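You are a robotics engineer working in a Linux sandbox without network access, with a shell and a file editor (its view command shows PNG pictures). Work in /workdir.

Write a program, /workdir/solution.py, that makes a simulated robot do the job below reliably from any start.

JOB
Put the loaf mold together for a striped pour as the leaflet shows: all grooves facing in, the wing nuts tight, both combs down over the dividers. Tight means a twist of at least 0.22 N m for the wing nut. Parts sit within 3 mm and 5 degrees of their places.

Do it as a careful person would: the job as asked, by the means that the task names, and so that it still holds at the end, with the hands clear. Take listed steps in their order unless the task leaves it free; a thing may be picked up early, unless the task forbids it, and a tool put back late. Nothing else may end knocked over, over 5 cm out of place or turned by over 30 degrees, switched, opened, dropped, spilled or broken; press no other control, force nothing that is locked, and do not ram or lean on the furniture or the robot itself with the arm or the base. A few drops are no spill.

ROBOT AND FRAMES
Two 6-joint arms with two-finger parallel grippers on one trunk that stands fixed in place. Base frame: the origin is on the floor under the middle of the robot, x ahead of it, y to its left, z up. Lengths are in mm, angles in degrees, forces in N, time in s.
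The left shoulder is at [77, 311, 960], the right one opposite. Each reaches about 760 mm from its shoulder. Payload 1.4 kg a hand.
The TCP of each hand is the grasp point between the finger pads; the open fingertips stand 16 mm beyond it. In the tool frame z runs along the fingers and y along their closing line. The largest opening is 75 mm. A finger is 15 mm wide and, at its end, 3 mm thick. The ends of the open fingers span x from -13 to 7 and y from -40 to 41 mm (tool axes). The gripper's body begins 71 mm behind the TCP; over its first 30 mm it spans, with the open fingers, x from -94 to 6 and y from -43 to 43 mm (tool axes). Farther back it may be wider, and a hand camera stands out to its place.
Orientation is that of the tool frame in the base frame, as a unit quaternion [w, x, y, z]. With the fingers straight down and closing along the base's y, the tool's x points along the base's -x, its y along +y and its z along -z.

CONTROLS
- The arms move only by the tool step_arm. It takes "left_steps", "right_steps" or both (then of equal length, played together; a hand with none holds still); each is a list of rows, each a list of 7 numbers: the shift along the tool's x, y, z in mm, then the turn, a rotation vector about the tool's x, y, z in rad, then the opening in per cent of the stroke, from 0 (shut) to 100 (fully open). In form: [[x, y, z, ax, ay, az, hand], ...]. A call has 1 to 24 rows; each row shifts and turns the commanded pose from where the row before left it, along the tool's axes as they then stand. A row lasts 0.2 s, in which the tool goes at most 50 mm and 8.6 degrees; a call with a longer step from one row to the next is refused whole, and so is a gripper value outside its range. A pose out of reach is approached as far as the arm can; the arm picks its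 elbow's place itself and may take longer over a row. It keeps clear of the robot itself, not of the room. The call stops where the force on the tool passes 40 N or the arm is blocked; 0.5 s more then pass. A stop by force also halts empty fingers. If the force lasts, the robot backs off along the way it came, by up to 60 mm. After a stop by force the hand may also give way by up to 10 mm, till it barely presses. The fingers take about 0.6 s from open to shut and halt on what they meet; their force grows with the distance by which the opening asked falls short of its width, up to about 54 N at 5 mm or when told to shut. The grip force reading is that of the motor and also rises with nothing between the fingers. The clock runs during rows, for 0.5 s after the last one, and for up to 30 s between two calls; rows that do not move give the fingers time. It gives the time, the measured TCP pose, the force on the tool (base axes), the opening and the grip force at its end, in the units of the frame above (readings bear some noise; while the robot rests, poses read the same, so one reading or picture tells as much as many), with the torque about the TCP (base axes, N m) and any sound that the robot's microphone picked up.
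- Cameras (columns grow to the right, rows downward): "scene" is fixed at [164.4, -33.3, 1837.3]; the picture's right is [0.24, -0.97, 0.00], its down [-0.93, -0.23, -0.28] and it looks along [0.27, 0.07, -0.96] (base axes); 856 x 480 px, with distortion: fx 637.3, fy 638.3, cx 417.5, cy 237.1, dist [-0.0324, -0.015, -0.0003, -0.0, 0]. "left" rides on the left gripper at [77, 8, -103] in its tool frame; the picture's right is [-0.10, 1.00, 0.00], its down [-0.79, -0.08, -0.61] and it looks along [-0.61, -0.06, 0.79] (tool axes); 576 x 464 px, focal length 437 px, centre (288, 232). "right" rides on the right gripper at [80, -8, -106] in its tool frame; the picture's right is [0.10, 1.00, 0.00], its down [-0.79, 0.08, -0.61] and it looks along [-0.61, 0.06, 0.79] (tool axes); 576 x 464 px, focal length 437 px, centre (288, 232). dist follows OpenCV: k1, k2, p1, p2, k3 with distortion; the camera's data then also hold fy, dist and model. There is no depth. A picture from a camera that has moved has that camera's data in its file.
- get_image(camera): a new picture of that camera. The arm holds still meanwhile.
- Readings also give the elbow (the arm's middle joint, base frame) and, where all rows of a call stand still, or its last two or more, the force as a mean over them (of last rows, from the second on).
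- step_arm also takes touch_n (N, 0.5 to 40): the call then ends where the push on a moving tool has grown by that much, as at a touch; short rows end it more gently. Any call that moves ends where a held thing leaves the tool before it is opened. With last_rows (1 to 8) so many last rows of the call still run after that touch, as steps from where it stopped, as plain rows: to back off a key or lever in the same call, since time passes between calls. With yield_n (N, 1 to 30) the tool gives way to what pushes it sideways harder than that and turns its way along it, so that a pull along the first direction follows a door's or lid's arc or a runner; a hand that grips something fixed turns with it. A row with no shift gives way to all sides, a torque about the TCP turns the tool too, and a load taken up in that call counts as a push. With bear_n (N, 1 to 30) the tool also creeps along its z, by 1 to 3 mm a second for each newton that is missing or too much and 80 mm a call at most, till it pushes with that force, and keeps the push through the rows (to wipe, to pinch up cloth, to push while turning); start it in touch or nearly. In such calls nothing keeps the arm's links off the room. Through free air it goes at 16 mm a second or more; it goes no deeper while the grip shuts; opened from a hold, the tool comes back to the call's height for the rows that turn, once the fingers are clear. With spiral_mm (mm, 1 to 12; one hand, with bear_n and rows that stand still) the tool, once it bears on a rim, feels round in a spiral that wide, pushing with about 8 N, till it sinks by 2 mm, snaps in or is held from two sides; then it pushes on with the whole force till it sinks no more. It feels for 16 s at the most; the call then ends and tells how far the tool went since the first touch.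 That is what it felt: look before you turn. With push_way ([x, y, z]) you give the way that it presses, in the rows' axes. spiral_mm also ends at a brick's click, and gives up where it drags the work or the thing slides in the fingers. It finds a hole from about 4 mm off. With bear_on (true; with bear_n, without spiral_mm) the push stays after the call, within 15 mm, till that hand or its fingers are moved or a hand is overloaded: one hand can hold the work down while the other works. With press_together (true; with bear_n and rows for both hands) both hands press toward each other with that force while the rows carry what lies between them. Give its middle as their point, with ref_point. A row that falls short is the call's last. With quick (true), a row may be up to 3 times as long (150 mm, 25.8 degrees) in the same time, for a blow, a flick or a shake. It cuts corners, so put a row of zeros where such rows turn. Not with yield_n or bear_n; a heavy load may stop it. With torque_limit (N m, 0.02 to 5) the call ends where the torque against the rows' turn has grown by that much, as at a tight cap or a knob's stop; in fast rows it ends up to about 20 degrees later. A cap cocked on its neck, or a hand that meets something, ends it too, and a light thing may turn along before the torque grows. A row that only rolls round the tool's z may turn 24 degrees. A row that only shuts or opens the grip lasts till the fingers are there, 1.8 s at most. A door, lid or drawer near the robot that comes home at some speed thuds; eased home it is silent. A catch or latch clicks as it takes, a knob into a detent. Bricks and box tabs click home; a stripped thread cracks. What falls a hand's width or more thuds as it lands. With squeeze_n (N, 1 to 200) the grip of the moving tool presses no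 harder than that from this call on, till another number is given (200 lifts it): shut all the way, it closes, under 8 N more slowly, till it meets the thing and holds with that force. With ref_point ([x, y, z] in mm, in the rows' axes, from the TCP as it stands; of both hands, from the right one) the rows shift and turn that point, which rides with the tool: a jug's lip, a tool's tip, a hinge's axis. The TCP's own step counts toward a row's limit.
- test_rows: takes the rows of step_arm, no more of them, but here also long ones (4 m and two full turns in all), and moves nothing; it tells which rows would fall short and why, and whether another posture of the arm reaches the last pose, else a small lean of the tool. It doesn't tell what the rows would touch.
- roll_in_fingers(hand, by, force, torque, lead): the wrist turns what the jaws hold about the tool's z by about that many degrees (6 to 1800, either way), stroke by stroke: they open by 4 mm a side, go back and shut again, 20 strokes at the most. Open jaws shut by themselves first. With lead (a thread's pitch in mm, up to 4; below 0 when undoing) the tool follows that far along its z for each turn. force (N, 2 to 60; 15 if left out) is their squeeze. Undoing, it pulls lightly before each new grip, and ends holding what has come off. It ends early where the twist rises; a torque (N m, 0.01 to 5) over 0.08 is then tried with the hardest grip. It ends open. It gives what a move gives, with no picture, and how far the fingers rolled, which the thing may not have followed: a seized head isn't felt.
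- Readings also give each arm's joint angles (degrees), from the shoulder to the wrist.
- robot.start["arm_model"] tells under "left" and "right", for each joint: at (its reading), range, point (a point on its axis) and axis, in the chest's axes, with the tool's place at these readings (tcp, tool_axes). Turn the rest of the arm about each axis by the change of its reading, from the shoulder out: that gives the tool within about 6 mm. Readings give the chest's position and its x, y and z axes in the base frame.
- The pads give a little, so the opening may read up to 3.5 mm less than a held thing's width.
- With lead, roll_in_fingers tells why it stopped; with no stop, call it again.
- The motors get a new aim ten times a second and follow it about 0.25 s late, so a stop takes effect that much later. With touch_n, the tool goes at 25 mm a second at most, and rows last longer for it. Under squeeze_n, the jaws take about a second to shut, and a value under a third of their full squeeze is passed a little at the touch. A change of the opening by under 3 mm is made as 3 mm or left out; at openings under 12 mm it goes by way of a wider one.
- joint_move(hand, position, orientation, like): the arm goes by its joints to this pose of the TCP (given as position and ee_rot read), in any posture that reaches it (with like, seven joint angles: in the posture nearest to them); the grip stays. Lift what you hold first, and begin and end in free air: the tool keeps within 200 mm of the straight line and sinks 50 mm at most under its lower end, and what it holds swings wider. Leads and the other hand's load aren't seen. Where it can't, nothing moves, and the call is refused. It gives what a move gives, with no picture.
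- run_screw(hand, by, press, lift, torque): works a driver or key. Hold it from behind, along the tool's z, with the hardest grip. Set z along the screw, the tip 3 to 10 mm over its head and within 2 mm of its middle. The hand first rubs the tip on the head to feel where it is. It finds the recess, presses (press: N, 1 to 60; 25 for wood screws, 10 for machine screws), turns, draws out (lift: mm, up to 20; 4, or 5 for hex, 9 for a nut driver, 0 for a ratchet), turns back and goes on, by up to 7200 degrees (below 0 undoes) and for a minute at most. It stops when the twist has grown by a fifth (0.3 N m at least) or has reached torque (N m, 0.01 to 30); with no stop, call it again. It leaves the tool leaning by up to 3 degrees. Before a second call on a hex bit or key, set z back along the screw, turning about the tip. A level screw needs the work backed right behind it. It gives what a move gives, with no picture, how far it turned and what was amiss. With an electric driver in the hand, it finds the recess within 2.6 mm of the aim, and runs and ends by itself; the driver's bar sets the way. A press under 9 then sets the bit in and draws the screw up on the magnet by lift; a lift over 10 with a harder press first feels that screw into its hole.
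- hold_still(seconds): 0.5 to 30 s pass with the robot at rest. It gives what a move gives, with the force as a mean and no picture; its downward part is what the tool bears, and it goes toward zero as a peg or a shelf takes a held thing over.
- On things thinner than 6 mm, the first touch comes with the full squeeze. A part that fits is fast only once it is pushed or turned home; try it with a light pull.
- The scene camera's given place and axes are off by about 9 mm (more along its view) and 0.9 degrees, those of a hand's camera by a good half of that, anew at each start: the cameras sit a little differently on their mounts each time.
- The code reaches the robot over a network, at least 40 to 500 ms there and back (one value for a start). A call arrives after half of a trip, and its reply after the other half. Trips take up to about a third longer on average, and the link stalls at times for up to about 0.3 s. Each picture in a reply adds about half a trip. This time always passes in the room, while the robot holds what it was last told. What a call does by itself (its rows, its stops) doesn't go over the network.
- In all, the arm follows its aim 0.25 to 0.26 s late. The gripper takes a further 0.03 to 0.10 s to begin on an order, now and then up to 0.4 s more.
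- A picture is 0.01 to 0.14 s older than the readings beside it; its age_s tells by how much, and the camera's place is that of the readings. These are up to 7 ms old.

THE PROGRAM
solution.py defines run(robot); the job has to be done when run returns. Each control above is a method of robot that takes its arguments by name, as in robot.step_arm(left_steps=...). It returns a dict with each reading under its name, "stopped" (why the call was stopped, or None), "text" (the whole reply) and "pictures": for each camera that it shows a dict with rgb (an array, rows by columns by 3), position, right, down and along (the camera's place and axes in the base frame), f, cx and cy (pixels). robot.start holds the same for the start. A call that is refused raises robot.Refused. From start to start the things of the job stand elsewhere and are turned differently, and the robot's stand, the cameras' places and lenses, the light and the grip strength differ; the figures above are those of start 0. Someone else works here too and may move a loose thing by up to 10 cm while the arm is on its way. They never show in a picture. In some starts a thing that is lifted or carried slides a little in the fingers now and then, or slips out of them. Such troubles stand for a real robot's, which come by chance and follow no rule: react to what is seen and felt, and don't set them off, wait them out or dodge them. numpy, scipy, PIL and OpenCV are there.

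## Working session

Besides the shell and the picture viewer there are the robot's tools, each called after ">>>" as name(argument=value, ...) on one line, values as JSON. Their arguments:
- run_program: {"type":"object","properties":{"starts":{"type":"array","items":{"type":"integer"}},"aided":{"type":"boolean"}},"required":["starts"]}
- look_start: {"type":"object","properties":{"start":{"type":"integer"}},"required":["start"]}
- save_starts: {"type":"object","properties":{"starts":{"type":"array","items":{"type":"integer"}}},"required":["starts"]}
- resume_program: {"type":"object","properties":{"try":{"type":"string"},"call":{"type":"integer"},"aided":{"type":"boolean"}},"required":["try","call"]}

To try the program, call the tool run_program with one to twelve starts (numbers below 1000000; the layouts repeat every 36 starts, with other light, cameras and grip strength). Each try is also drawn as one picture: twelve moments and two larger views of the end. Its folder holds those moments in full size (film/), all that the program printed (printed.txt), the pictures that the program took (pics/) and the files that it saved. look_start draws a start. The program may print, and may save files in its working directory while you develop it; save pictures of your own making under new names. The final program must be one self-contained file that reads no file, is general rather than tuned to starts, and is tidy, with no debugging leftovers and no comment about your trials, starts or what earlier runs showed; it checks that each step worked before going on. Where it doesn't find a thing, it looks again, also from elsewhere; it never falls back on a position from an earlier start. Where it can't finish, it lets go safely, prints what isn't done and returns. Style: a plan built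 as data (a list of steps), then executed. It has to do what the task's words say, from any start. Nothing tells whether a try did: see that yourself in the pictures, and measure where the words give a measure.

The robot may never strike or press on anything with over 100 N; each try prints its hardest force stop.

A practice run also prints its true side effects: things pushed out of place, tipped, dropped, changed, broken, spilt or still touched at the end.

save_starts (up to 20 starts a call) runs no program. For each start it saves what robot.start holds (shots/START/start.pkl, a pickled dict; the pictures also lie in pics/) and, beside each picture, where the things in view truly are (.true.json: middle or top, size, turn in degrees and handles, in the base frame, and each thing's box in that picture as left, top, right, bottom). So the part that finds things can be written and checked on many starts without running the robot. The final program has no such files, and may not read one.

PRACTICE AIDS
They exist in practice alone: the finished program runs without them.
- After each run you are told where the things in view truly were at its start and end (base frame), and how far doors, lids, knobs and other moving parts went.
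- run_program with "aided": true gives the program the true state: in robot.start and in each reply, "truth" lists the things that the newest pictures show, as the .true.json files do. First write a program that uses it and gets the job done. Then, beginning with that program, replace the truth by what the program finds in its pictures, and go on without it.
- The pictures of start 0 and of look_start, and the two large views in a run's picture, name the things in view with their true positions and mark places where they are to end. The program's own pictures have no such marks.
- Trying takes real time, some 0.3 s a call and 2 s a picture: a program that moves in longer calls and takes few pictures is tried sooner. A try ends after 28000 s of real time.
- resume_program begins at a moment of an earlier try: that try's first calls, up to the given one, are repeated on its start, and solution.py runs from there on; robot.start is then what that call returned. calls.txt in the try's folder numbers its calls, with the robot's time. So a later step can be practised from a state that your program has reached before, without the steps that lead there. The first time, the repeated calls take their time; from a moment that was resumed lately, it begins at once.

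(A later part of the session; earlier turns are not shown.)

```bash
cd /workdir; cat tools/m; tools/m 35_184 0 1300 | cut -c1-220 | head -330
```

```text
#!/bin/bash
/workdir/tools/n $1 $2 $3 400 | grep -v "votes" | sed 's/aim-read\[[^]]*\] //; s/M\[[^]]*\] //; s/  */ /g' | cut -c1-${4:-120}
[0] STEP 0 find the parts cpu 0
[4] cover ['base']
[6] found base [497.47 29.37 788.99] -163 1.0 0.99 196 1
[6] examine base [497.47 29.37 790.99]
[19] found divider [ 549.69 -170.53 783.53] 0 1.0 0.96 27 2
[26] found nut [ 364.58 -185.32 750.84] 25 -0.02 0.91 28 4
[26] cover ['divider', 'comb', 'plate', 'wall', 'board', 'nut']
[28] found comb [ 564.02 -346.08 764.59] 180 1.0 0.91 95 1
[28] found comb [ 563.6 -300.26 764.49] 180 1.0 0.81 98 1
[28] found board [ 521.85 -260.15 743.99] 180 1.0 0.95 115 28
[28] found nut [ 445.21 -294.03 754.31] 141 0.03 0.99 37 3
[28] examine divider [ 533.83 -242.09 792. ]
[31] examine board [438.58 294.28 756. ]
[33] found plate [452.6 318.54 782.27] -178 1.0 0.98 102 1
[33] found plate [586.91 324.42 779.52] -178 1.0 0.98 70 0
[33] found wall [493.7 548.98 753.15] -169 0.01 0.95 112 1
[33] found board [513.61 365.77 744.05] 2 1.0 0.99 195 17
[33] cover ['divider', 'wall', 'nut']
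[36] examine wall [328.83 120.83 787. ]
[38] examine divider [ 664.06 -324.87 792. ]
[41] found nut [ 609.49 -388.53 746.38] 86 0.08 0.88 34 11
[41] cover ['divider', 'wall', 'nut']
[43] found wall [577.81 395.99 785.65] 2 1.0 0.81 98 4
[43] examine nut [ 526.81 -311.49 761.6 ]
[46] dropped nut [ 609.88 -388.97 749.79]
[46] found divider [ 547.97 -243.85 791.1 ] 180 1.0 0.98 194 3
[46] found nut [ 458.12 -393.58 745.19] 149 -0.02 0.86 36 3
[46] found nut [ 614.83 -389.41 749.45] 10 0.98 0.86 23 2
[46] examine divider [ 605.7 -226. 792. ]
[48] dropped nut [ 613.91 -388.47 751.85]
[48] cover ['divider', 'nut']
[50] examine nut [ 416.69 -273.77 761.6 ]
[52] examine divider [ 510.96 -201.21 792. ]
[54] found divider [ 547.56 -204.27 790.54] 0 1.0 0.98 128 12
[54] cover ['nut']
[57] examine nut [ 608.01 -387.22 761.6 ]
[60] found nut [ 610.8 -388.9 747.59] 85 0.03 0.87 39 6
[60] examine plate [452.04 318.83 783.33]
[62] dropped wall [577.91 397.33 784.46]
[62] found wall [511.87 394.43 782.96] 3 1.0 1.0 156 16
[62] examine divider [ 547.45 -204.28 792.5 ]
[64] examine wall [511.81 394.61 784.96]
[66] REPORT [off 12] table 317.5,-592.5
[66] STEP 1 stand up the wing nuts cpu 61
[66] TAKE nut right [ 365.12 -184.58 748.29] lean 21 [0. 1. 0.02] 11.5
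[74] at grip [ 0.45 -0.2 0.69 -0.1 -0.04 -0.12]
[76] shut p[ 364.3 -189.6 763.9] F[ 0.3 -0.1 0.9] gap 8.4 g 35.4 
[77] lifted p[ 364.7 -189.7 808.2] F[ 0.6 0.4 -1. ] gap 8.4 g 35.1 
[78] in hand [ 1.38 -1.16 0.64 1.76 -0.57 -9.66]
[78] PUT nut [ 420.19 -464.56 747.65]
[83] down [-0.1 -0.2 0.43 0.13 0.32 0.03] p[ 418.1 -459.2 764.7] F[-0.1 -0.2 0.1] gap 8.4 g 35.6 
[87] TAKE nut right [ 419.2 -454.91 747.29] lean 20 [0.29 0.96 0.01] 35.0
[97] at grip [-1.04 0.14 0.61 -0.15 -0.08 0.18]
[99] shut p[ 416.2 -450.4 757.3] F[0.5 0.6 3.2] gap 33.8 g 19.2 
[100] lifted p[ 416.1 -448.5 802.3] F[ 0. 0.3 -0.3] gap 33.6 g 18.3 
[101] in hand [ 0.19 0. 0.75 -0.39 -1.03 -0.14]
[101] PUT nut [ 425.56 -343.72 748. ]
[106] down [-0.79 -0.25 0.37 -0.05 0.31 0.19] p[ 422. -344.2 769.6] F[-0.6 -0.4 0.7] gap 33.6 g 18.7 
[110] TAKE nut right [ 444.06 -294.62 755.86] lean 7 [-0. -1. 0.02] 11.5
[118] at grip [-0.68 0.35 0.16 -0.02 0.09 0.21]
[120] shut p[ 441.5 -298.4 772.1] F[-0.3 -0.1 0.9] gap 8.4 g 33.6 
[121] lifted p[ 441.7 -298.3 816.2] F[-0.1 -0.8 -1.1] gap 8.4 g 33.1 
[122] in hand [ 0.41 0.79 0.74 -1.74 0.09 1.44]
[122] PUT nut [ 514.65 -446.61 747.65]
[127] down [-1.35 1.49 -1.51 0.28 -0.01 -0.26] p[ 512. -444.1 766. ] F[-0.3 -0.1 0.1] gap 8.4 g 33.3 
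[131] TAKE nut right [ 510.18 -440.3 747.25] lean 36 [-0.29 -0.96 0.01] 35.0
[141] at grip [ 0.48 -0. 0.39 -0.19 -0.05 -0.04]
[143] shut p[ 503.8 -436.2 757.1] F[-1.9 0.5 1.9] gap 33.6 g 14.9 
[144] lifted p[ 504.3 -436.7 801.6] F[ 0.4 0.9 -0.6] gap 33.6 g 15.4 
[145] in hand [ 0.06 -0.29 2.48 -1.26 -0.06 0.89]
[145] PUT nut [ 408.73 -461. 740. ]
[150] down [-0.53 0.37 1.72 -0.1 0.31 0.07] p[ 410.8 -461.6 762.6] F[0.7 0.4 2. ] gap 33.6 g 14.9 
[154] TAKE nut right [ 457.42 -392.77 747.34] lean 7 [-0.28 -0.96 -0. ] 11.5
[166] at grip [ 0.21 -0.99 -0.62 0.07 0.2 -0.11]
[168] shut p[ 455.8 -397.5 763.3] F[-0.3 -0.3 -0.2] gap 8.6 g 27.9 
[169] lifted p[ 456.3 -397.3 807.3] F[-0.5 -1. -0.9] gap 8.6 g 27.7 
[170] in hand [ 1.89 -0.23 0.92 -1.86 -0.79 -1.01]
[170] PUT nut [ 477.85 -436.92 747.65]
[175] down [-0.05 -0.09 -0.73 0.14 -0.32 -0.11] p[ 473.9 -434.6 764.9] F[-1.1 0.4 -0.9] gap 8.6 g 26.9 
[179] TAKE nut right [ 472.66 -430.21 746.88] lean 7 [-0.29 -0.96 -0.01] 11.5
[187] at grip [-0.14 -0.19 0.28 -0.16 -0.22 0.05]
[189] shut p[ 477.1 -433.3 762.9] F[-0.5 0.7 0.8] gap 8.6 g 27.4 
[190] lifted p[ 476.3 -433. 807.2] F[-0.2 0.5 -1.2] gap 8.6 g 27.2 
[191] in hand [ 0.44 0.97 0.95 -0.91 0.68 -0.64]
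[191] PUT nut [ 499.09 -456.27 747.65]
[196] down [-1.12 0.07 0.25 0.19 0.11 -0.1 ] p[ 493. -454.4 763. ] F[ 0.2 -0.5 0.3] gap 8.6 g 26.8 
[200] TAKE nut right [ 495.41 -448.94 746.98] lean 20 [-0.29 -0.96 -0.02] 35.0
[208] at grip [ 0.05 -0.78 -0.33 0.23 -0.11 -0.09]
[210] shut p[ 491.2 -446.4 757.4] F[-0.7 0.4 1.5] gap 33.8 g 18.6 
[211] lifted p[ 490.9 -445.9 800.8] F[ 0. 0.1 -0.2] gap 33.6 g 18.2 
[212] in hand [-0.11 -0.22 1.57 0.14 0.22 -0.16]
[212] PUT nut [ 428.35 -278.4 755.73]
[217] down [ 0.24 0.56 0.3 -0.06 0.13 0.11] p[ 419.1 -289.8 765.3] F[-1.1 -0.7 0.8] gap 33.8 g 18.5 
[221] TAKE nut right [ 422.1 -285.74 755.41] lean 48 [-0.28 -0.96 -0.01] 35.0
[229] at grip [-0.79 -2.34 0.51 0.51 -0.57 0.01]
[231] shut p[ 417.4 -293.4 763.3] F[-0.4 0.3 1.5] gap 33.8 g 15.4 
[232] lifted p[ 417.3 -293.2 807.8] F[-0.3 0.2 -0.4] gap 33.8 g 15.0 
[233] in hand [-0.52 -0.37 3.27 -1.24 2.92 0.35]
[233] PUT nut [ 471.14 -428. 740. ]
[238] down [-0.78 1.36 0.58 0.02 -0.09 -0.34] p[ 470.1 -428. 763. ] F[-0.3 -0.4 1.4] gap 33.8 g 14.6 
[242] TAKE nut right [ 608.67 -388.78 748.32] lean 29 [-0.47 0.88 -0.04] 11.5
[245] follow nut 0.94 [ 0.21 1.74 1.16 -6.4 -1.89 3.43]
[250] at grip [-0. -4.41 -4.45 0.69 0.22 -0.21]
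[252] shut p[ 610.1 -390.5 769.9] F[-0.7 0.8 -0.3] gap 0.0 g 39.3 
[254] TROUBLE missed the grip on a nut
[254] RECOVER missed the grip on a nut []
[258] TAKE nut right [ 607.3 -388.3 747.33] lean 29 [-0.33 0.94 0.04] 11.5
[268] at grip [-0.96 -2.44 -3.27 0.46 0.09 -0.11]
[270] shut p[ 615.4 -394.3 769.5] F[-0.7 0.1 1.2] gap 0.0 g 27.3 
[272] TROUBLE missed the grip on a nut
[272] RECOVER missed the grip on a nut []
[276] TAKE nut right [ 612.44 -390.87 747.5 ] lean 29 [-0.3 0.95 0.05] 11.5
[287] at grip [-0.06 0.84 -0.96 -0.01 -0.03 -0.14]
[289] shut p[ 616.8 -389.7 765.7] F[-1. -0.2 0.9] gap 8.6 g 29.1 
[290] lifted p[ 615.7 -390.2 807.3] F[-0.5 -0.7 -0.7] gap 8.4 g 28.6 
[291] in hand [ -0.44 -0.81 -2.3 -12.9 -3.36 0.83]
[291] PUT nut [ 446.54 -302.56 755.65]
[296] down [ 0.13 0.19 -1.47 -0.1 -0.23 0.09] p[ 437.1 -303.3 772.9] F[ 0.1 0.3 -0.3] gap 8.4 g 28.6 
[300] TAKE nut right [ 445.55 -310.81 754.56] lean 14 [-0.29 0.96 0.02] 11.5
[308] at grip [ 0.36 -0.8 -0.35 0.15 0.01 -0.11]
[310] shut p[ 444. -306.3 771.6] F[0. 1.4 1.1] gap 8.6 g 18.9 
[311] lifted p[ 444.3 -306.6 815.7] F[ 1.1 -0.1 -1.2] gap 8.6 g 19.3 
[312] in hand [-0.4 -0.7 0.65 0.52 -0.76 8.66]
[312] PUT nut [ 436.7 -290.47 755.65]
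[317] down [ 0.82 0.89 -0.72 0.02 -0.26 -0.1 ] p[ 431.4 -294.1 771.4] F[-0.4 0.1 0.6] gap 8.6 g 18.8 
[321] TAKE nut right [ 436.28 -298.99 754.88] lean 28 [-0.29 0.96 -0.01] 11.5
[329] at grip [ 0.62 0.72 -0.27 -0.19 0.06 -0.26]
[331] shut p[ 432.4 -294.3 772.5] F[-0.7 -0.5 0. ] gap 8.4 g 34.1 
[332] lifted p[ 432.7 -293.9 818. ] F[ 0.4 -0.5 -0.1] gap 8.4 g 34.3 
[333] in hand [ 0. -1.44 0.66 -2.64 -0.44 1.03]
[333] PUT nut [ 423.61 -292.06 755.65]
[338] down [-0.16 0.09 -0.13 -0.09 0.1 0.29] p[ 415.5 -295.6 770.5] F[-0.4 1. 1.7] gap 8.4 g 33.7 
[342] TAKE nut right [ 425.57 -301.43 755.99] lean 17 [-0.45 0.89 -0. ] 11.5
[350] at grip [ 0.87 0.86 -0.06 -0.04 0.26 0.04]
[352] shut p[ 421.7 -298.2 771.8] F[ 0.2 -0.4 -0.3] gap 8.4 g 34.6 
[353] lifted p[ 420.9 -297.6 815.2] F[-1.2 0.6 -0.4] gap 8.4 g 34.8 
[354] follow nut 0.73 [ 1.04 4.23 0.66 2.63 -1.87 11.92]
[354] in hand [ 0.87 0.12 -1.05 -7. -5.48 12.28]
[354] PUT nut [ 546.08 -469.69 747.65]
[359] down [-0.45 1.09 -0.19 -0.08 0.13 0.17] p[ 539.2 -466.5 764.5] F[ 1.8 -0.5 0.2] gap 8.4 g 35.1 
[363] TAKE nut right [ 537.75 -472.2 747.45] lean 48 [0.35 0.94 0.04] 35.0
[371] at grip [-0.63 0.48 -0.5 0.09 -0.2 -0.02]
[373] shut p[ 529.2 -474.5 756.5] F[ 0.6 -0.9 2.2] gap 33.2 g 18.1 
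[374] lifted p[ 528.7 -473.9 799.8] F[ 0.3 -0.8 0. ] gap 33.2 g 18.5 
[375] in hand [ 0.4 0.73 0.74 1.53 -0.51 -0.72]
[375] PUT nut [ 537.32 -431.53 740. ]
[380] down [ 3.01 0.43 0.95 0.11 -0.37 0.04] p[ 537.7 -429.1 764.6] F[ 1.1 -0.8 -0.5] gap 20.7 g 0.1 stopped in row 4 (r
[384] follow nut 0.51 False
[384] follow nut 0.51 False
[384] TROUBLE lost sight of a nut
[384] RECOVER lost sight of a nut ['nut']
[388] cover ['nut']
[391] examine nut [ 544.44 -423.13 761.6 ]
[393] found nut [ 544.43 -422.92 749.22] 68 1.0 0.9 49 5
[393] examine nut [ 544.43 -422.92 751.22]
[395] STEP 2 draw the base within reach cpu 176
[395] TOW [ 94.48 -32.27 0.09 -0. -0.15 72.01] [ 0. 0. 0. -0. -0. -0.] [(array([-78., -61.]), 0, 22), (array([78., 61.])
[411] towed [ 4.81 -5.55 -0.01 0.12 0. -6.93] p[330. 117.5 828.8] F[ 2.9 2. -0.8] gap 5.9 g 21.7 p[430.5 -60.6 824.9] ai
[412] towed [ 3.48 -4.33 -0.01 0.12 0. -4.14] p[327.1 116.3 829. ] F[0.7 0.4 0.6] gap 5.9 g 21.8 p[435.5 -57. 824.5] aim
[417] base [ 5.85 -4.72 0.29 0.12 -0.06 -6.7 ]
[417] STEP 3 stand up the remaining wing nuts cpu 180
[417] STEP 4 fit long wall 1 cpu 180
[417] TAKE wall left [512.23 394.57 783.73] lean 16 [-0. -0. -1.] 22.0
[425] at grip [ 1.16 -0.4 0.53 0.08 0.27 0.12]
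[426] shut p[506.4 394.4 806.7] F[-0.3 0.3 0.6] gap 21.9 g 50.9 
[427] lifted p[505.4 393. 862.2] F[ 0.2 -0.2 -3.8] gap 21.9 g 51.3 
[428] in hand [ 0.85 0.03 0.36 -0.09 -0.05 -0.02]
[428] PUT wall [528.02 77.36 740. ]
[433] down [0.21 1.04 0.91 0.4 0.06 0.07] p[529. 82.9 799.4] F[ 1.3 0. -0.6] gap 21.9 g 51.4 
[437] TAKE wall left [529.56 77.83 775.07] lean 4 [-0. -0. -1.] 22.0
[446] at grip [ 0.04 -0.99 -0.74 0.24 -0.19 0.06]
[447] shut p[529.2 71.6 796.9] F[ 0.4 -1. 0.9] gap 21.9 g 51.0 
[448] lifted p[530.3 72.5 855.6] F[-1.1 -0.2 -3.6] gap 21.9 g 50.6 
[449] in hand [-0.49 -0.02 0.75 0.06 -0.13 -0.03]
[449] INSERT long wall 1
[457] line up [-2.97 -0.42 80.65 -0.17 0.52 -0.16] 3.06
[459] line up [-1.02 0.36 80.87 0.03 0.23 -0.23] 1.28
[461] line up [-0.07 0.54 79.44 0.11 0.17 -0.03] 0.6
[463] line up [ 1.17 0.27 80.29 -0.14 -0.34 0.31] 1.45
[465] engage [ 0.88 0.58 71.05 -0. -0.05 0.01] [-6.04 -5.86] p[325.7 42.9 889.9] F[-0.4 -0.1 -3.2] gap 21.9 g 51.0 
[467] sunk [ 0.76 0.78 -0.96 -0.14 0.06 -0.15] [-0.85 -1.08] p[325. 43. 817.8] F[ 0.2 -0.5 1. ] gap 21.9 g 51.2 stopped 
[467] centre [-0.26 0.84 -0. ]
[469] centre [-0.38 1.08 -0. ]
[471] centre [-0.28 0.94 -0. ]
[473] centre [-0.21 1.05 -0. ]
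[480] seated [ 1.39 2.42 -0.61 -0.59 -0.55 0.08]
[480] TAKE wall left [321.8 36.83 795.76] lean 3 [-0. -0. -1.] 22.0
[488] at grip [-0.38 -0.15 -0.44 -0.25 0. 0.02]
[489] shut p[322.6 42.4 818.2] F[-0.4 0.4 -0.4] gap 21.9 g 50.8 
[489] centre [-1.85 1.39 -0. ]
[491] centre [ 0.4 -0.99 -0. ]
[493] centre [ 0.05 -0.66 0. ]
[497] seated [-0.61 1.29 -0.52 -1.29 -0.44 0.26]
[497] TAKE wall left [322.14 35.07 795.68] lean 4 [-0. -0. -1.] 22.0
[505] at grip [ 0.25 0.67 0.12 0.01 0.03 -0.18]
[506] shut p[323.5 40.5 818. ] F[0. 0.5 0.3] gap 21.9 g 51.1 
[506] centre [-0.75 -0.97 -0. ]
[508] centre [ 0.42 -0.66 0. ]
[512] seated [-0.44 1.18 -0.58 -1.31 -0.39 0.26]
[512] STEP 5 fit long wall 2 cpu 187
[512] TAKE wall left [493.09 549.66 751.76] lean 40 [-0. -1. -0.] 70.0
[522] at grip [-0.77 0.86 0.84 -0.16 -0.22 0.01]
[523] shut p[414.9 534.5 758.3] F[-0.4 -0.1 -0.1] gap 69.9 g 51.0 
[524] lifted p[405. 529.3 805.9] F[ 2.1 0.8 -4.1] gap 69.9 g 51.1 
[525] in hand [ 0.79 0.14 -0.02 0.07 -0.13 0.07]
[525] HAND OVER wall [317.09 -33.43 999.2 ]
[529] TAKE wall right [307.91 -56.97 996.82] lean 58 [-0. -0. -1.] 22.0
[529] TROUBLE a place is out of reach
[529] RECOVER a place is out of reach []
[532] HAND OVER wall [ 344.59 -109.55 956.05]
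[535] TAKE wall right [ 340.84 -129.03 970.04] lean 19 [-0. -0. -1.] 22.0
[542] at grip [ 0.25 -1.43 2.27 0.35 -0.22 -0.07]
[543] shut p[ 340.3 -142.5 987.4] F[ 0.4 -0.5 0.4] gap 21.9 g 50.7 
[547] in hand [ 1.39 0.01 1.85 -0.11 -0.34 -0.05]
[549] INSERT long wall 2
[559] line up [ 0.61 -1.4 80.43 -0.17 -0.68 0.34] 2.12
[561] line up [ 0.05 -2.75 77.46 -0.47 -0.2 0.28] 3.27
[563] line up [-0.22 -2.2 79.18 -0.32 -0.22 0.05] 2.3
[565] line up [-1.87 0.14 80.53 0.17 0.31 0.16] 1.93
[567] engage [-1.45 3.45 79.07 0.64 0.58 -0.12] [3.14 1. ] p[447.9 14.8 897.5] F[-0.3 0. -0.5] gap 21.9 g 51.2 
[569] engage [-2.63 4.32 79.63 1.06 0.83 -0.51] [4.17 1.08] p[448.4 15.6 898.1] F[-1.9 -1.1 -0.3] gap 21.9 g 51.0 
[571] engage [-2.9 2.2 79.24 0.98 0.78 -0.22] [3.68 0.8 ] p[446.4 16.3 897.7] F[-1.1 -0.7 -0.1] gap 21.9 g 51.3 
[574] line up [-0.63 0.21 83.46 0.36 0.19 -0.04] 0.69
[576] line up [-0.42 0.08 80.37 0.15 0.01 0.1 ] 0.5
[578] engage [-2.73 2.8 78.77 0.72 0.5 -0.11] [2.7 0.84] p[447.7 16.1 897.4] F[ 1.6 -0.2 2.7] gap 21.9 g 50.9 
[580] engage [-3.8 4.27 79.36 1.04 0.81 -0.45] [3.86 0.86] p[448.9 16.7 898. ] F[-0.8 -1. 0.1] gap 21.9 g 51.4 
[582] engage [-4.34 2.82 79.22 0.84 0.73 -0.51] [3.58 0.87] p[447.6 17.4 897.8] F[-1.5 -1.2 0.8] gap 21.9 g 51.2 
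[585] line up [-2.16 0.36 82.54 0. -0.11 -0.22] 2.29
[587] line up [-2.01 0.45 79.4 -0.14 0.23 0.11] 2.12
[589] line up [-2.05 0.33 79.34 -0.15 0.26 0.05] 2.1
[591] line up [-1.47 -0.38 79.48 0.03 0.32 0.02] 1.52
[593] engage [-2.78 1.56 78.62 0.58 0.74 0.01] [2.99 0.26] p[446.7 16.1 897.3] F[0.4 1. 1. ] gap 21.9 g 51.0 
[595] engage [-1.97 2.04 78.64 0.84 0.5 -0.26] [2.58 0.7 ] p[446.7 15.5 897.3] F[-2.6 -1.6 0.8] gap 21.9 g 50.9 
[597] engage [-2.46 1.6 78.86 0.92 0.43 0.1 ] [2.65 1.07] p[446.3 16.1 897.6] F[-2.3 -1.5 -0.1] gap 21.9 g 50.9 
[600] line up [ 0.01 -2.36 78.13 -0.13 -0.29 0.18] 2.69
[602] line up [-0.09 -2.13 76.8 -0.45 -0.5 0.2 ] 2.5
[604] line up [ 0.15 -2.29 76.75 -0.44 -0.44 0.04] 2.37
[606] line up [ 0.04 -2.38 77.36 -0.53 -0.3 0.04] 2.45
[608] engage [ 0.22 -1.97 74.58 -0.24 -0.02 0.35] [-2.46 -2.38] p[443.1 13.7 893.4] F[1.2 1.4 0.4] gap 21.9 g 51.2 
[610] follow wall 0.82 [ 0.84 -0.06 0.05 -0.03 -0.8 0.1 ]
[610] sunk [-0.47 -0.53 62.38 0.44 -0.26 0.53] [61.89 62.87] p[444.6 14.8 881.1] F[-1. 0.3 -0.9] gap 21.9 g 50.8 stopped
[614] line up [ 0.76 -3.58 68.41 -0.54 -0.74 0.44] 4.47
[616] line up [ 0.8 -3.15 67.42 -0.72 -0.66 0.26] 3.72
[618] line up [ 0.87 -2.94 67.01 -0.6 -0.56 0.02] 3.11
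[620] line up [ 0.6 -2.39 66.8 -0.43 -0.37 0.18] 2.78
[622] engage [ 0.43 -2.21 59.88 -0.35 -0.13 0.19] [-3.28 -2.81] p[443. 13.7 878.6] F[-0.6 -0.1 -0.9] gap 21.9 g 51.5 
[625] sunk [ 0.23 -0.73 1.22 0.02 0.1 0.17] [1.42 1.03] p[444.9 14.6 819.9] F[-0.3 -0.3 1.3] gap 21.9 g 50.8 
[625] centre [-1.27 -0.12 0. ]
[627] centre [-0.97 -1.33 0. ]
[629] centre [-0.83 -1.29 0. ]
[631] centre [-0.89 -1.26 0. ]
[638] seated [ 0.37 -0.5 -0.05 -0.26 -0.07 -0.08]
[638] STEP 6 fit end plate 1 cpu 204
[638] TAKE plate left [580.58 324.67 782.93] lean 24 [-0. -0. -1.] 11.8
[646] at grip [ 0.13 0.92 0.16 -0.01 0.13 0.08]
[647] shut p[575.9 325. 808.3] F[-0.7 -0.3 0.9] gap 11.6 g 50.4 
[648] lifted p[575.1 324.2 860.6] F[-0.3 0.5 -1. ] gap 11.6 g 51.5 
[649] in hand [-2.22 -0.42 0.32 -0.26 0.22 0.02]
[649] PUT plate [454.63 417.78 748. ]
[654] down [ 0.58 1.01 -0.36 0.02 0.31 -0.28] p[457.1 410.4 808.5] F[ 1.4 -0.9 2.8] gap 11.6 g 51.2 
[658] TAKE plate left [455.91 416.72 782.99] lean 4 [-0. -0. -1.] 11.8
[666] at grip [-0.54 -0.02 0.03 -0.06 0.02 -0.18]
[667] shut p[454.7 421.5 807.8] F[-0.1 -0.9 0.7] gap 11.4 g 51.3 
[668] lifted p[454.2 421.2 862.3] F[ 0.4 -1.3 -1. ] gap 11.4 g 51.3 
[669] in hand [-0.85 0.13 0.15 0.17 0.2 -0.06]
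[669] INSERT end plate 1
[678] line up [ 0.75 -0.04 73.59 0.09 -0.33 0.03] 0.76
[680] line up [-0.46 1.2 72.42 0.18 0.14 -0. ] 1.29
[682] line up [ 0.51 0.83 73.32 0.16 0.04 -0.05] 1.01
[684] line up [ 0.56 0.8 73.24 0.17 0.03 -0.06] 1.02
[686] engage [-0.12 0.17 64.95 -0.12 -0.08 0.23] [-5.12 -4.98] p[395.2 133.9 886.5] F[ 0.9 0.3 -0.9] gap 11.4 g 51.0 
[688] sunk [-0.47 0.46 -0.43 0.1 0.01 -0.03] [-0.42 -0.44] p[395.4 134.2 821.2] F[-0.5 0.6 2.5] gap 11.4 g 50.7 
[688] centre [-1.99 0.41 -0. ]
[690] centre [-1.69 0.18 -0. ]
[692] centre [-0.68 -0.09 -0. ]
[697] seated [-0.88 -0.12 -0.08 0.16 0. 0.32]
[697] STEP 7 fit end plate 2 cpu 209
[697] TAKE plate left [450.74 319.01 783.08] lean 20 [-0. -0. -1.] 11.8
[705] at grip [ 1.1 -0.5 -0.02 0.02 0.36 0.24]
[706] shut p[445. 318.5 808.7] F[ 0.3 -0.1 -0.1] gap 11.6 g 51.4 
[707] lifted p[444.9 319. 863.4] F[-0.2 0.4 -0.8] gap 11.6 g 50.7 
[708] in hand [-3.26 -0.04 0.09 0.16 0.84 -0.07]
[708] INSERT end plate 2
[717] line up [-0.7 -0.99 74.58 0.11 0.27 0.25] 1.38
[719] line up [-0.81 -0.55 73.53 -0.03 0.16 -0.09] 1.02
[721] line up [-0.59 -0.2 73.06 0.1 0.21 -0.06] 0.64
[723] line up [-0.73 -0.33 72.89 0.12 0.24 -0.12] 0.84
[725] engage [ 1.02 -0.23 64.88 -0.19 -0.3 0.12] [-5.36 -4.88] p[362.8 -78. 887.1] F[ 0.4 -0.6 -0.6] gap 11.4 g 51.1 
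[727] sunk [ 0.77 -0.38 0.14 -0.45 -0.22 -0.06] [-0.05 0.32] p[363.3 -78. 822.3] F[-0.3 0. 3.2] gap 11.4 g 51.3 
[727] centre [-1.71 0.17 0. ]
[729] centre [-0.62 0.04 0. ]
[734] seated [-0.04 1.36 -0.5 0.86 0.16 0.1 ]
[734] STEP 8 start wing nut 1 cpu 212
[734] TAKE nut right [ 411.99 -453.81 749.81] lean 4 [ 0. 0. -1.] 35.0
[742] at grip [ 0.51 -0.08 0.79 -0.11 -0.01 0.17]
[744] shut p[ 412.1 -454.3 758.1] F[ 0.1 -0.6 0.6] gap 34.4 g 18.3 
[745] lifted p[ 413. -454.2 802.5] F[ 1. -0.3 -0.6] gap 34.4 g 17.7 
[746] in hand [ 0.11 -1.81 0.43 -0.43 -0.29 0.7 ]
[746] START wing nut 1
[755] line up [ 0.1 0.28 2.98 -0. -0.34 -0. ] 0.3
[758] pressed [-2.78 1.32 -1.65 0.03 -1.7 3.6 ] p[335.6 112.6 856.6] F[1.2 0.4 1.2] gap 34.4 g 18.3 
[761] line up [-2.26 0.93 -1.28 0.53 0.36 -0. ] 2.45
[763] line up [-2.41 0.96 -1.26 0.13 0.9 -0. ] 2.6
[765] line up [-2.52 1.01 -1.26 0.16 0.86 -0. ] 2.72
[767] line up [ 4.83 -1.42 12.88 0.09 -1.64 0. ] 5.04
[771] pressed [ 1.8 -1.64 1.64 0.36 -1.07 3. ] p[342.6 114.1 860.3] F[-0.6 -0.9 -1.1] gap 34.4 g 17.6 
[774] line up [ 1.89 -2.7 8.05 -0.1 -0.4 -0. ] 3.29
[776] line up [-0.4 -0.63 3.13 -0.1 0.02 0. ] 0.75
[778] line up [ 0.03 -0.17 6.31 0.01 -0.11 0. ] 0.17
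[782] pressed [-2.61 1.31 -1.37 0.32 -2.68 2.17] p[337.8 113.2 858.3] F[-2.7 -3.5 0. ] gap 34.2 g 17.3 
[782] TROUBLE a straight move leads out of reach
[782] RECOVER a straight move leads out of reach []
[786] START wing nut 1
[795] line up [-0.12 -1.12 3.47 0.05 0.44 -0. ] 1.12
[797] line up [ 0.89 0.5 1.37 -0.09 -0.19 -0. ] 1.02
[799] line up [ 0.09 0.84 3.66 0.15 0.1 -0. ] 0.85
[801] line up [ 0.03 0.27 3.82 -0.17 0.13 0. ] 0.27
[804] pressed [ 0.18 -0.04 0.05 -0.9 1.33 -2.56] p[337.3 114.4 859.5] F[1.4 0.8 2.9] gap 34.2 g 17.7 
[808] follow nut 0.4 False
[808] follow nut 0.4 False
[809] follow base 0.37 False
[809] follow base 0.37 False
[809] follow nut 0.21 False
[809] follow nut 0.28 False
[809] TROUBLE lost sight of a nut
[809] RECOVER lost sight of a nut ['nut']
[813] cover ['nut']
[815] examine nut [495.68 -23.12 761.6 ]
[817] examine nut [404.83 115.71 761.6 ]
[819] found nut [397.89 95.95 774.78] 155 1.0 0.96 46 3
```

```bash
cd /workdir; tools/m 35_184 819 1400 | cut -c1-150 | grep -v "at grip\|lifted" | head -220
```

```text
[819] found nut [397.89 95.95 774.78] 155 1.0 0.96 46 3
[819] examine nut [397.89 95.95 776.78]
[822] TAKE nut right [ 471.35 -436.71 749.45] lean 20 [ 0. -0. -1.] 35.0
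[832] shut p[ 471. -434.1 759.7] F[-0.7 -0.8 0.5] gap 34.4 g 14.8 
[834] in hand [-0. 0.98 0.48 0.14 0.02 0.3 ]
[834] START wing nut 1
[843] line up [-1.67 -0.14 2.84 -0.17 -0.12 -0. ] 1.67
[845] line up [ 1.27 -0.05 0.51 -0.08 -0.18 -0. ] 1.27
[847] line up [ 0.01 -0.61 2.47 -0.16 0.09 0. ] 0.61
[850] pressed [-0.09 1.09 -0.42 -0.35 0.52 0.23] p[337.4 113.5 857.9] F[1. 1.8 1.5] gap 34.4 g 15.4 
[854] follow nut 0.51 False
[854] follow nut 0.52 False
[855] follow nut 0.27 False
[855] follow nut 0.31 False
[855] TROUBLE lost sight of a nut
[855] RECOVER lost sight of a nut ['nut']
[859] cover ['nut']
[861] examine nut [374.28 75.71 761.6 ]
[863] examine nut [492.64 1.03 761.6 ]
[865] cover ['nut']
[867] examine nut [434.5 10.62 761.6 ]
[869] examine nut [443.96 107.49 761.6 ]
[872] cover ['nut']
[874] examine nut [373.78 79.67 761.6 ]
[877] examine nut [447.97 -37.22 761.6 ]
[880] cover ['nut']
[882] examine nut [506.33 59.51 761.6 ]
[884] examine nut [421.59 -52.88 761.6 ]
[886] cover ['nut']
[888] examine nut [ 435.92 -107.31 761.6 ]
[890] examine nut [ 508.69 -171.75 761.6 ]
[892] cover ['nut']
[895] found nut [371.07 97.71 772.25] 109 1.0 0.85 32 3
[895] examine nut [371.07 97.71 774.25]
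[898] TAKE nut right [ 421.94 -346.75 757.72] lean 12 [-0. 0. -1.] 35.0
[912] shut p[ 421.4 -348.1 765.8] F[ 0.5 -0.9 1.2] gap 34.4 g 18.0 
[914] in hand [ 0.07 -0.82 1.34 0.71 0.1 0.2 ]
[914] START wing nut 1
[923] line up [-0.52 1.03 2.38 0.11 0.04 -0. ] 1.15
[925] line up [-0.75 -0.48 1.2 -0.18 0.11 0. ] 0.89
[927] line up [ 0.71 -0.44 2.5 -0.11 -0.07 -0. ] 0.84
[929] line up [-0.45 -0.63 3.32 -0.13 0.16 0. ] 0.77
[932] pressed [ 1.86 -0.64 0.19 -2.21 0.36 0.18] p[341.5 114.8 857. ] F[-0.9 -0.3 2.2] gap 34.4 g 18.1 
[935] line up [ 0.08 1.8 0.05 -0.08 -0.23 -0. ] 1.8
[937] line up [-0.13 -0.09 4.8 -0.2 -0.17 -0. ] 0.16
[941] pressed [ 2.53 0.01 0.18 0.27 0.02 -0.17] p[342.1 114.9 856.7] F[-0.2 -0.9 -0.1] gap 34.4 g 17.6 
[944] line up [-0.11 1.17 0.75 -0.28 0.38 0. ] 1.17
[946] line up [ 2.08 0.07 6.97 -0.08 -0.33 -0. ] 2.08
[948] line up [-0.96 1.54 4.22 0.06 -0.04 0. ] 1.82
[950] line up [ 0.4 0.32 7.38 -0.09 -0.21 -0. ] 0.51
[954] pressed [ 1.36 0.22 -0.03 -0.3 -2.31 0.81] p[340.6 114.1 856.5] F[0.3 0.2 0.2] gap 34.4 g 18.0 
[957] line up [-0.11 2.23 7.16 0.17 -0.02 0. ] 2.23
[959] line up [ 1. -1.43 5.73 -0.14 0.12 0. ] 1.74
[961] line up [-0.98 -0.29 4.78 -0.14 0.39 0. ] 1.03
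[963] follow base 0.79 [ 0.27 -1.73 -0.12 0.16 0.03 0.51]
[963] line up [ 1.92 -1.58 7.16 -0.08 0.39 0. ] 2.49
[967] follow base 0.54 False
[967] follow base 0.83 [ 0.04 -1.33 0.02 1.35 0.22 0.35]
[967] pressed [ 1.38 -1.28 0.13 -0.11 0.34 0.83] p[337.2 112.6 856. ] F[-1.2 -1.8 0. ] gap 34.4 g 18.1 
[967] TROUBLE a nut does not take on its thread
[967] RECOVER a nut does not take on its thread []
[971] START wing nut 1
[980] line up [ 0.95 0.88 7.43 0.48 -0.59 0. ] 1.3
[982] line up [-0. 0.87 2.82 -0. 0.04 0. ] 0.87
[984] line up [-0.21 0.35 2.63 0.04 0.27 -0. ] 0.41
[987] pressed [-0.07 0.5 2.63 -1.5 -0.78 0.38] p[334.6 113.8 856. ] F[0.6 0.2 2.8] gap 34.4 g 17.9 
[990] line up [-0.86 -0.21 3.57 -0.41 -0.41 -0. ] 0.89
[992] line up [ 1.64 0.04 3.35 0.03 -0.33 0. ] 1.64
[994] line up [-0.01 -0.3 3.4 -0.04 0.14 0. ] 0.3
[998] pressed [ 1.66 1.91 1.79 1.57 -1.34 1.08] p[336. 115.1 855.2] F[ 0.2 -1.1 1.2] gap 34.4 g 18.4 
[1001] line up [-0.94 0.68 4.47 0.01 0.29 -0. ] 1.16
[1003] line up [ 1.18 0.38 6.62 0.03 0.01 -0. ] 1.24
[1005] line up [ 0.54 0.18 4.67 0.09 0.3 -0. ] 0.57
[1009] pressed [ 0.93 0.46 1.59 -0.78 0.33 0.3 ] p[335.9 114.1 855.7] F[-1.7 -2.1 1. ] gap 34.4 g 18.2 
[1012] follow base 0.84 [-0.06 -0.79 -0.07 0.06 -0.05 0.59]
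[1012] line up [-0.2 0.63 2.09 -0.64 0.05 0. ] 0.66
[1014] line up [-1.29 0.67 6.95 -0.45 0.32 0. ] 1.45
[1016] follow base 0.9 [ 0.34 -0.39 -0.13 0.05 -0.06 0.68]
[1016] line up [ 0.01 -0.21 5.32 -0.49 0.18 0. ] 0.21
[1020] pressed [-0.83 0.05 0.99 0.05 3.33 3.13] p[335.9 112.9 855.6] F[-0.9 -0.8 -0.1] gap 34.2 g 17.5 
[1020] TROUBLE a nut does not take on its thread
[1020] RECOVER a nut does not take on its thread []
[1024] PUT nut [ 439.29 -426.64 740. ]
[1029] down [-0.21 1.29 0.61 0.23 0.44 -0.05] p[ 438.5 -427.4 758.6] F[ 0.8 -0.4 2. ] gap 34.2 g 17.5 
[1033] TAKE nut right [ 439.04 -425.83 749.67] lean 8 [ 0. -0.01 -1. ] 35.0
[1043] shut p[ 437.1 -428.7 757.2] F[ 0.7 -0.7 0. ] gap 34.4 g 17.7 
[1045] in hand [-0.05 -0.42 1.85 0.54 0.46 -0.11]
[1045] START wing nut 1
[1054] line up [ 1.42 -0.78 1.71 0.16 -0.33 0. ] 1.62
[1056] line up [-2.12 -0.51 3.74 -0.02 0.37 0. ] 2.18
[1058] follow base 0.52 False
[1058] follow base 0.37 False
[1058] follow nut 0.86 [-0.26 -1.65 -1.37 0.35 0.58 0.15]
[1058] line up [ 1.31 -0.97 -1.12 0.3 0.34 -0. ] 1.63
[1060] line up [ 1.26 -1.02 -1.1 -0.23 0.17 0. ] 1.62
[1063] pressed [ 1.15 -1.01 -1.29 0.08 1.08 0.88] p[334.9 114.8 854.6] F[ 0.4 -2.2 0.4] gap 34.4 g 18.4 
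[1066] line up [ 1.32 -0.92 -0.42 0.19 0.21 -0. ] 1.61
[1068] line up [-2.06 0.82 12.57 0.25 0.84 -0. ] 2.22
[1070] line up [-0.37 0.91 4.55 0.18 0.03 -0. ] 0.98
[1072] line up [-0.71 0.58 5.78 0.03 0.21 -0. ] 0.91
[1076] pressed [-1.07 0.22 -0.13 -0.68 0.42 1.19] p[337.1 116.7 856.2] F[-0.4 -1.5 0.2] gap 34.2 g 17.9 
[1081] started [-0.6 0.14 -1.79 -0.28 -0.48 -0.24]
[1081] STEP 9 tighten wing nut 1 cpu 295
[1081] TIGHTEN wing nut 1 left 0 -115 70 115
[1084] follow nut 0.88 [-1.19 1.83 0.3 -0.17 -0.15 2.44]
[1087] wings True 1.0 skew 0 height -1.24 roll 13 gap 34.0
[1088] stroke -110 p[341.5 115.3 855.9] F[ 1.3 -0.2 0.2] gap 34.0 g 28.4 
[1092] follow nut 0.4 False
[1092] follow nut 0.4 False
[1093] wings False 1.5 skew 0 height -1.58 roll 70 gap 0.6
[1096] follow nut 0.4 False
[1096] follow nut 0.39 False
[1097] wings False 1.7 skew 0 height -1.58 roll 70 gap 0.9
[1100] follow nut 0.43 False
[1100] follow nut 0.4 False
[1101] wings False 0.7 skew 0 height -1.58 roll 70 gap 0.0
[1104] follow nut 0.35 False
[1104] follow nut 0.39 False
[1105] wings False 1.4 skew 0 height -1.58 roll 70 gap 0.0
[1108] follow nut 0.43 False
[1108] follow nut 0.41 False
[1109] wings False 0.4 skew 0 height -1.58 roll 70 gap 0.0
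[1112] follow nut 0.31 False
[1112] follow nut 0.38 False
[1113] wings False 1.1 skew 0 height -1.58 roll 70 gap 0.0
[1114] TROUBLE cannot get hold of the wings of a nut
[1114] RECOVER cannot get hold of the wings of a nut ['nut']
[1119] cover ['nut']
[1121] examine nut [324.03 109.59 761.6 ]
[1124] examine nut [335.62 48.58 761.6 ]
[1126] cover ['nut']
[1128] found nut [358.99 113.34 797.51] 78 0.13 0.84 32 8
[1128] examine nut [358.99 113.34 799.51]
[1130] dropped nut [356.28 112.11 781.96]
[1130] examine nut [321.98 46.25 761.6 ]
[1132] cover ['nut']
[1134] examine nut [498.15 -73.37 761.6 ]
[1136] examine nut [475.02 30.18 761.6 ]
[1139] cover ['nut']
[1141] examine nut [497.98 109.01 761.6 ]
[1143] examine nut [444.69 -5.47 761.6 ]
[1146] cover ['nut']
[1149] examine nut [531.3 -82.22 761.6 ]
[1151] examine nut [444.54 -12.19 761.6 ]
[1153] cover ['nut']
[1155] found nut [ 417.82 -103.15 780.52] 157 0.13 0.84 25 3
[1155] examine nut [ 417.82 -103.15 782.52]
[1157] dropped nut [ 417.76 -103.18 780.51]
[1157] examine nut [432.18 -98.75 761.6 ]
[1159] cover ['nut']
[1161] examine nut [482.47 33.44 761.6 ]
[1163] examine nut [472.99 118.76 761.6 ]
[1165] cover ['nut']
[1167] examine nut [544.87 -5.15 761.6 ]
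[1169] examine nut [382.17 17.95 761.6 ]
[1172] cover ['nut']
[1174] examine nut [342.71 130.89 761.6 ]
[1176] found nut [356.23 114.63 776.41] 81 0.03 0.95 38 8
[1176] examine nut [356.23 114.63 778.41]
[1178] TAKE nut right [ 544.43 -422.53 749.62] lean 24 [-0. 0.03 -1. ] 35.0
[1189] shut p[ 542.1 -420. 758.9] F[ 0.6 -1.4 0.8] gap 34.6 g 17.9 
[1191] in hand [-0.1 -1.34 1.44 0.95 0.71 -0.85]
[1191] START wing nut 1
[1200] line up [ 2.22 0.89 2.21 -0.3 0.47 0. ] 2.39
[1202] line up [-0.4 -0.12 1.45 0.06 0.27 -0. ] 0.42
[1205] pressed [-0.75 -1.3 -0.58 -0.62 0.68 -1.39] p[336.6 111.9 856.6] F[-0.4 -0.7 1.3] gap 34.6 g 18.5 
[1208] line up [ 2.4 2.28 -1.3 -0.04 -0.19 -0. ] 3.31
[1210] line up [-1.5 -0.65 7.5 -0.44 0.45 0. ] 1.63
[1212] line up [-0.42 0.13 5.28 0.01 0.48 -0. ] 0.44
[1216] pressed [-0.68 -2.66 -0.25 -0.94 1.04 -3.07] p[337.3 113.4 857.9] F[ 0.7 -2. 1.4] gap 34.2 g 17.1 
[1219] line up [ 1.12 0.3 1.79 0.05 0.41 -0. ] 1.16
[1221] line up [ 0. -0.82 5.67 0.17 0.41 -0. ] 0.82
[1223] line up [-0.38 -0.83 5.55 0.19 0.06 -0. ] 0.91
[1225] line up [-0.16 0.65 5.09 0.38 0.04 -0. ] 0.67
[1229] pressed [ 2.28 0.26 -1.82 -0.48 0.68 -7.95] p[333.4 112.5 857.3] F[-0.1 -1.8 -0.8] gap 34.2 g 17.1 
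[1232] line up [ 1.98 1.37 -1.22 0.38 0.24 -0. ] 2.41
[1234] line up [ 1.94 1.36 -1.26 0.63 0.2 -0. ] 2.37
[1236] line up [ 1.99 1.59 -0.99 0.68 -0.03 0. ] 2.55
[1238] line up [ 2. 1.63 -0.88 0.84 -0.27 0. ] 2.59
[1242] pressed [ 2.04 1.46 -0.91 0.26 0.46 -7.83] p[333.3 111.7 858.7] F[ 0. 0.3 -5.1] gap 34.0 g 16.5 
[1242] TROUBLE a nut does not take on its thread
[1242] RECOVER a nut does not take on its thread []
[1246] TROUBLE lost sight of a nut
[1246] RECOVER lost sight of a nut ['nut']
[1251] cover ['nut']
[1253] examine nut [346.65 -2.65 761.6 ]
[1255] examine nut [502.15 166.88 761.6 ]
[1257] cover ['nut']
[1259] found nut [331.78 113.41 847.51] 146 1.0 0.93 44 3
[1259] examine nut [331.78 113.41 849.51]
[1262] TIGHTEN wing nut 1 left 0 -115 70 115
[1268] wings True 0.9 skew 0 height 2.31 roll -91 gap 34.2
[1269] stroke -109 p[334.5 114.3 860.1] F[ 0. -0.3 0.8] gap 34.2 g 27.5 
[1273] follow nut 0.87 [-0.95 -4.67 -0.8 0.13 0.03 0.44]
[1276] wings True 2.0 skew 0 height 1.35 roll 72 gap 34.0
[1278] stroke -109 p[331.6 111.8 860.8] F[0.8 0.3 1.6] gap 34.0 g 28.8 
[1282] follow nut 0.9 [-1.01 -4. -0.72 0.14 -0.03 -0.68]
[1285] wings True 0.9 skew 0 height 0.08 roll 70 gap 34.0
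[1287] stroke -109 p[333. 112.5 859.6] F[1. 0.1 1.9] gap 34.0 g 28.4 
[1292] follow nut 0.94 [-0.87 -3.57 -0.47 -0. -0.03 -0.16]
[1297] wings True 0.5 skew 0 height -1.08 roll 71 gap 34.0
[1299] stroke -110 p[332.7 112.3 857. ] F[-0.2 0. 1.4] gap 34.0 g 29.0 
[1306] follow nut 0.95 [-0.25 -3.01 -0.19 0.04 -0.15 11.54]
[1309] wings True 1.0 skew 1 height -2.2 roll 70 gap 34.2
[1311] stroke -110 p[332.7 112.6 856.4] F[0.6 0. 1.1] gap 34.0 g 28.8 
[1317] wings True 1.1 skew -9 height -3.17 roll 70 gap 34.0
[1319] stroke -110 p[330.5 111.6 855.3] F[-0.9 -0.8 4.6] gap 34.0 g 28.4 
[1324] wings True 1.3 skew -6 height -4.3 roll 70 gap 34.0
[1326] stroke -110 p[330.1 111.5 854. ] F[-0.8 -0.3 1.6] gap 34.0 g 27.0 
[1331] wings True 2.0 skew -3 height -5.87 roll 70 gap 34.0
[1333] stroke -110 p[330.4 111.6 853.7] F[ 0.7 -1.8 1.5] gap 34.0 g 28.3 
[1339] wings True 0.3 skew 0 height -7.04 roll 70 gap 34.0
[1341] stroke -110 p[330.5 111.7 851.1] F[-1. -0.2 0.8] gap 34.0 g 28.6 
[1348] wings True 0.7 skew 0 height -7.92 roll 70 gap 34.2
[1350] stroke -110 p[330.4 111.8 851.3] F[ 0.5 -1. 3. ] gap 34.2 g 26.6 
[1356] wings True 1.9 skew 2 height -8.72 roll 70 gap 34.0
[1358] stroke -109 p[328.9 110.8 848.1] F[-1.6 -0.4 0.3] gap 34.0 g 27.9 
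[1364] wings True 1.5 skew 1 height -9.36 roll 71 gap 34.0
[1366] stroke -109 p[330.7 111.8 847.9] F[-0.4 -1.1 0.5] gap 34.0 g 28.0 
[1372] wings True 1.3 skew 1 height -9.92 roll 71 gap 34.0
```

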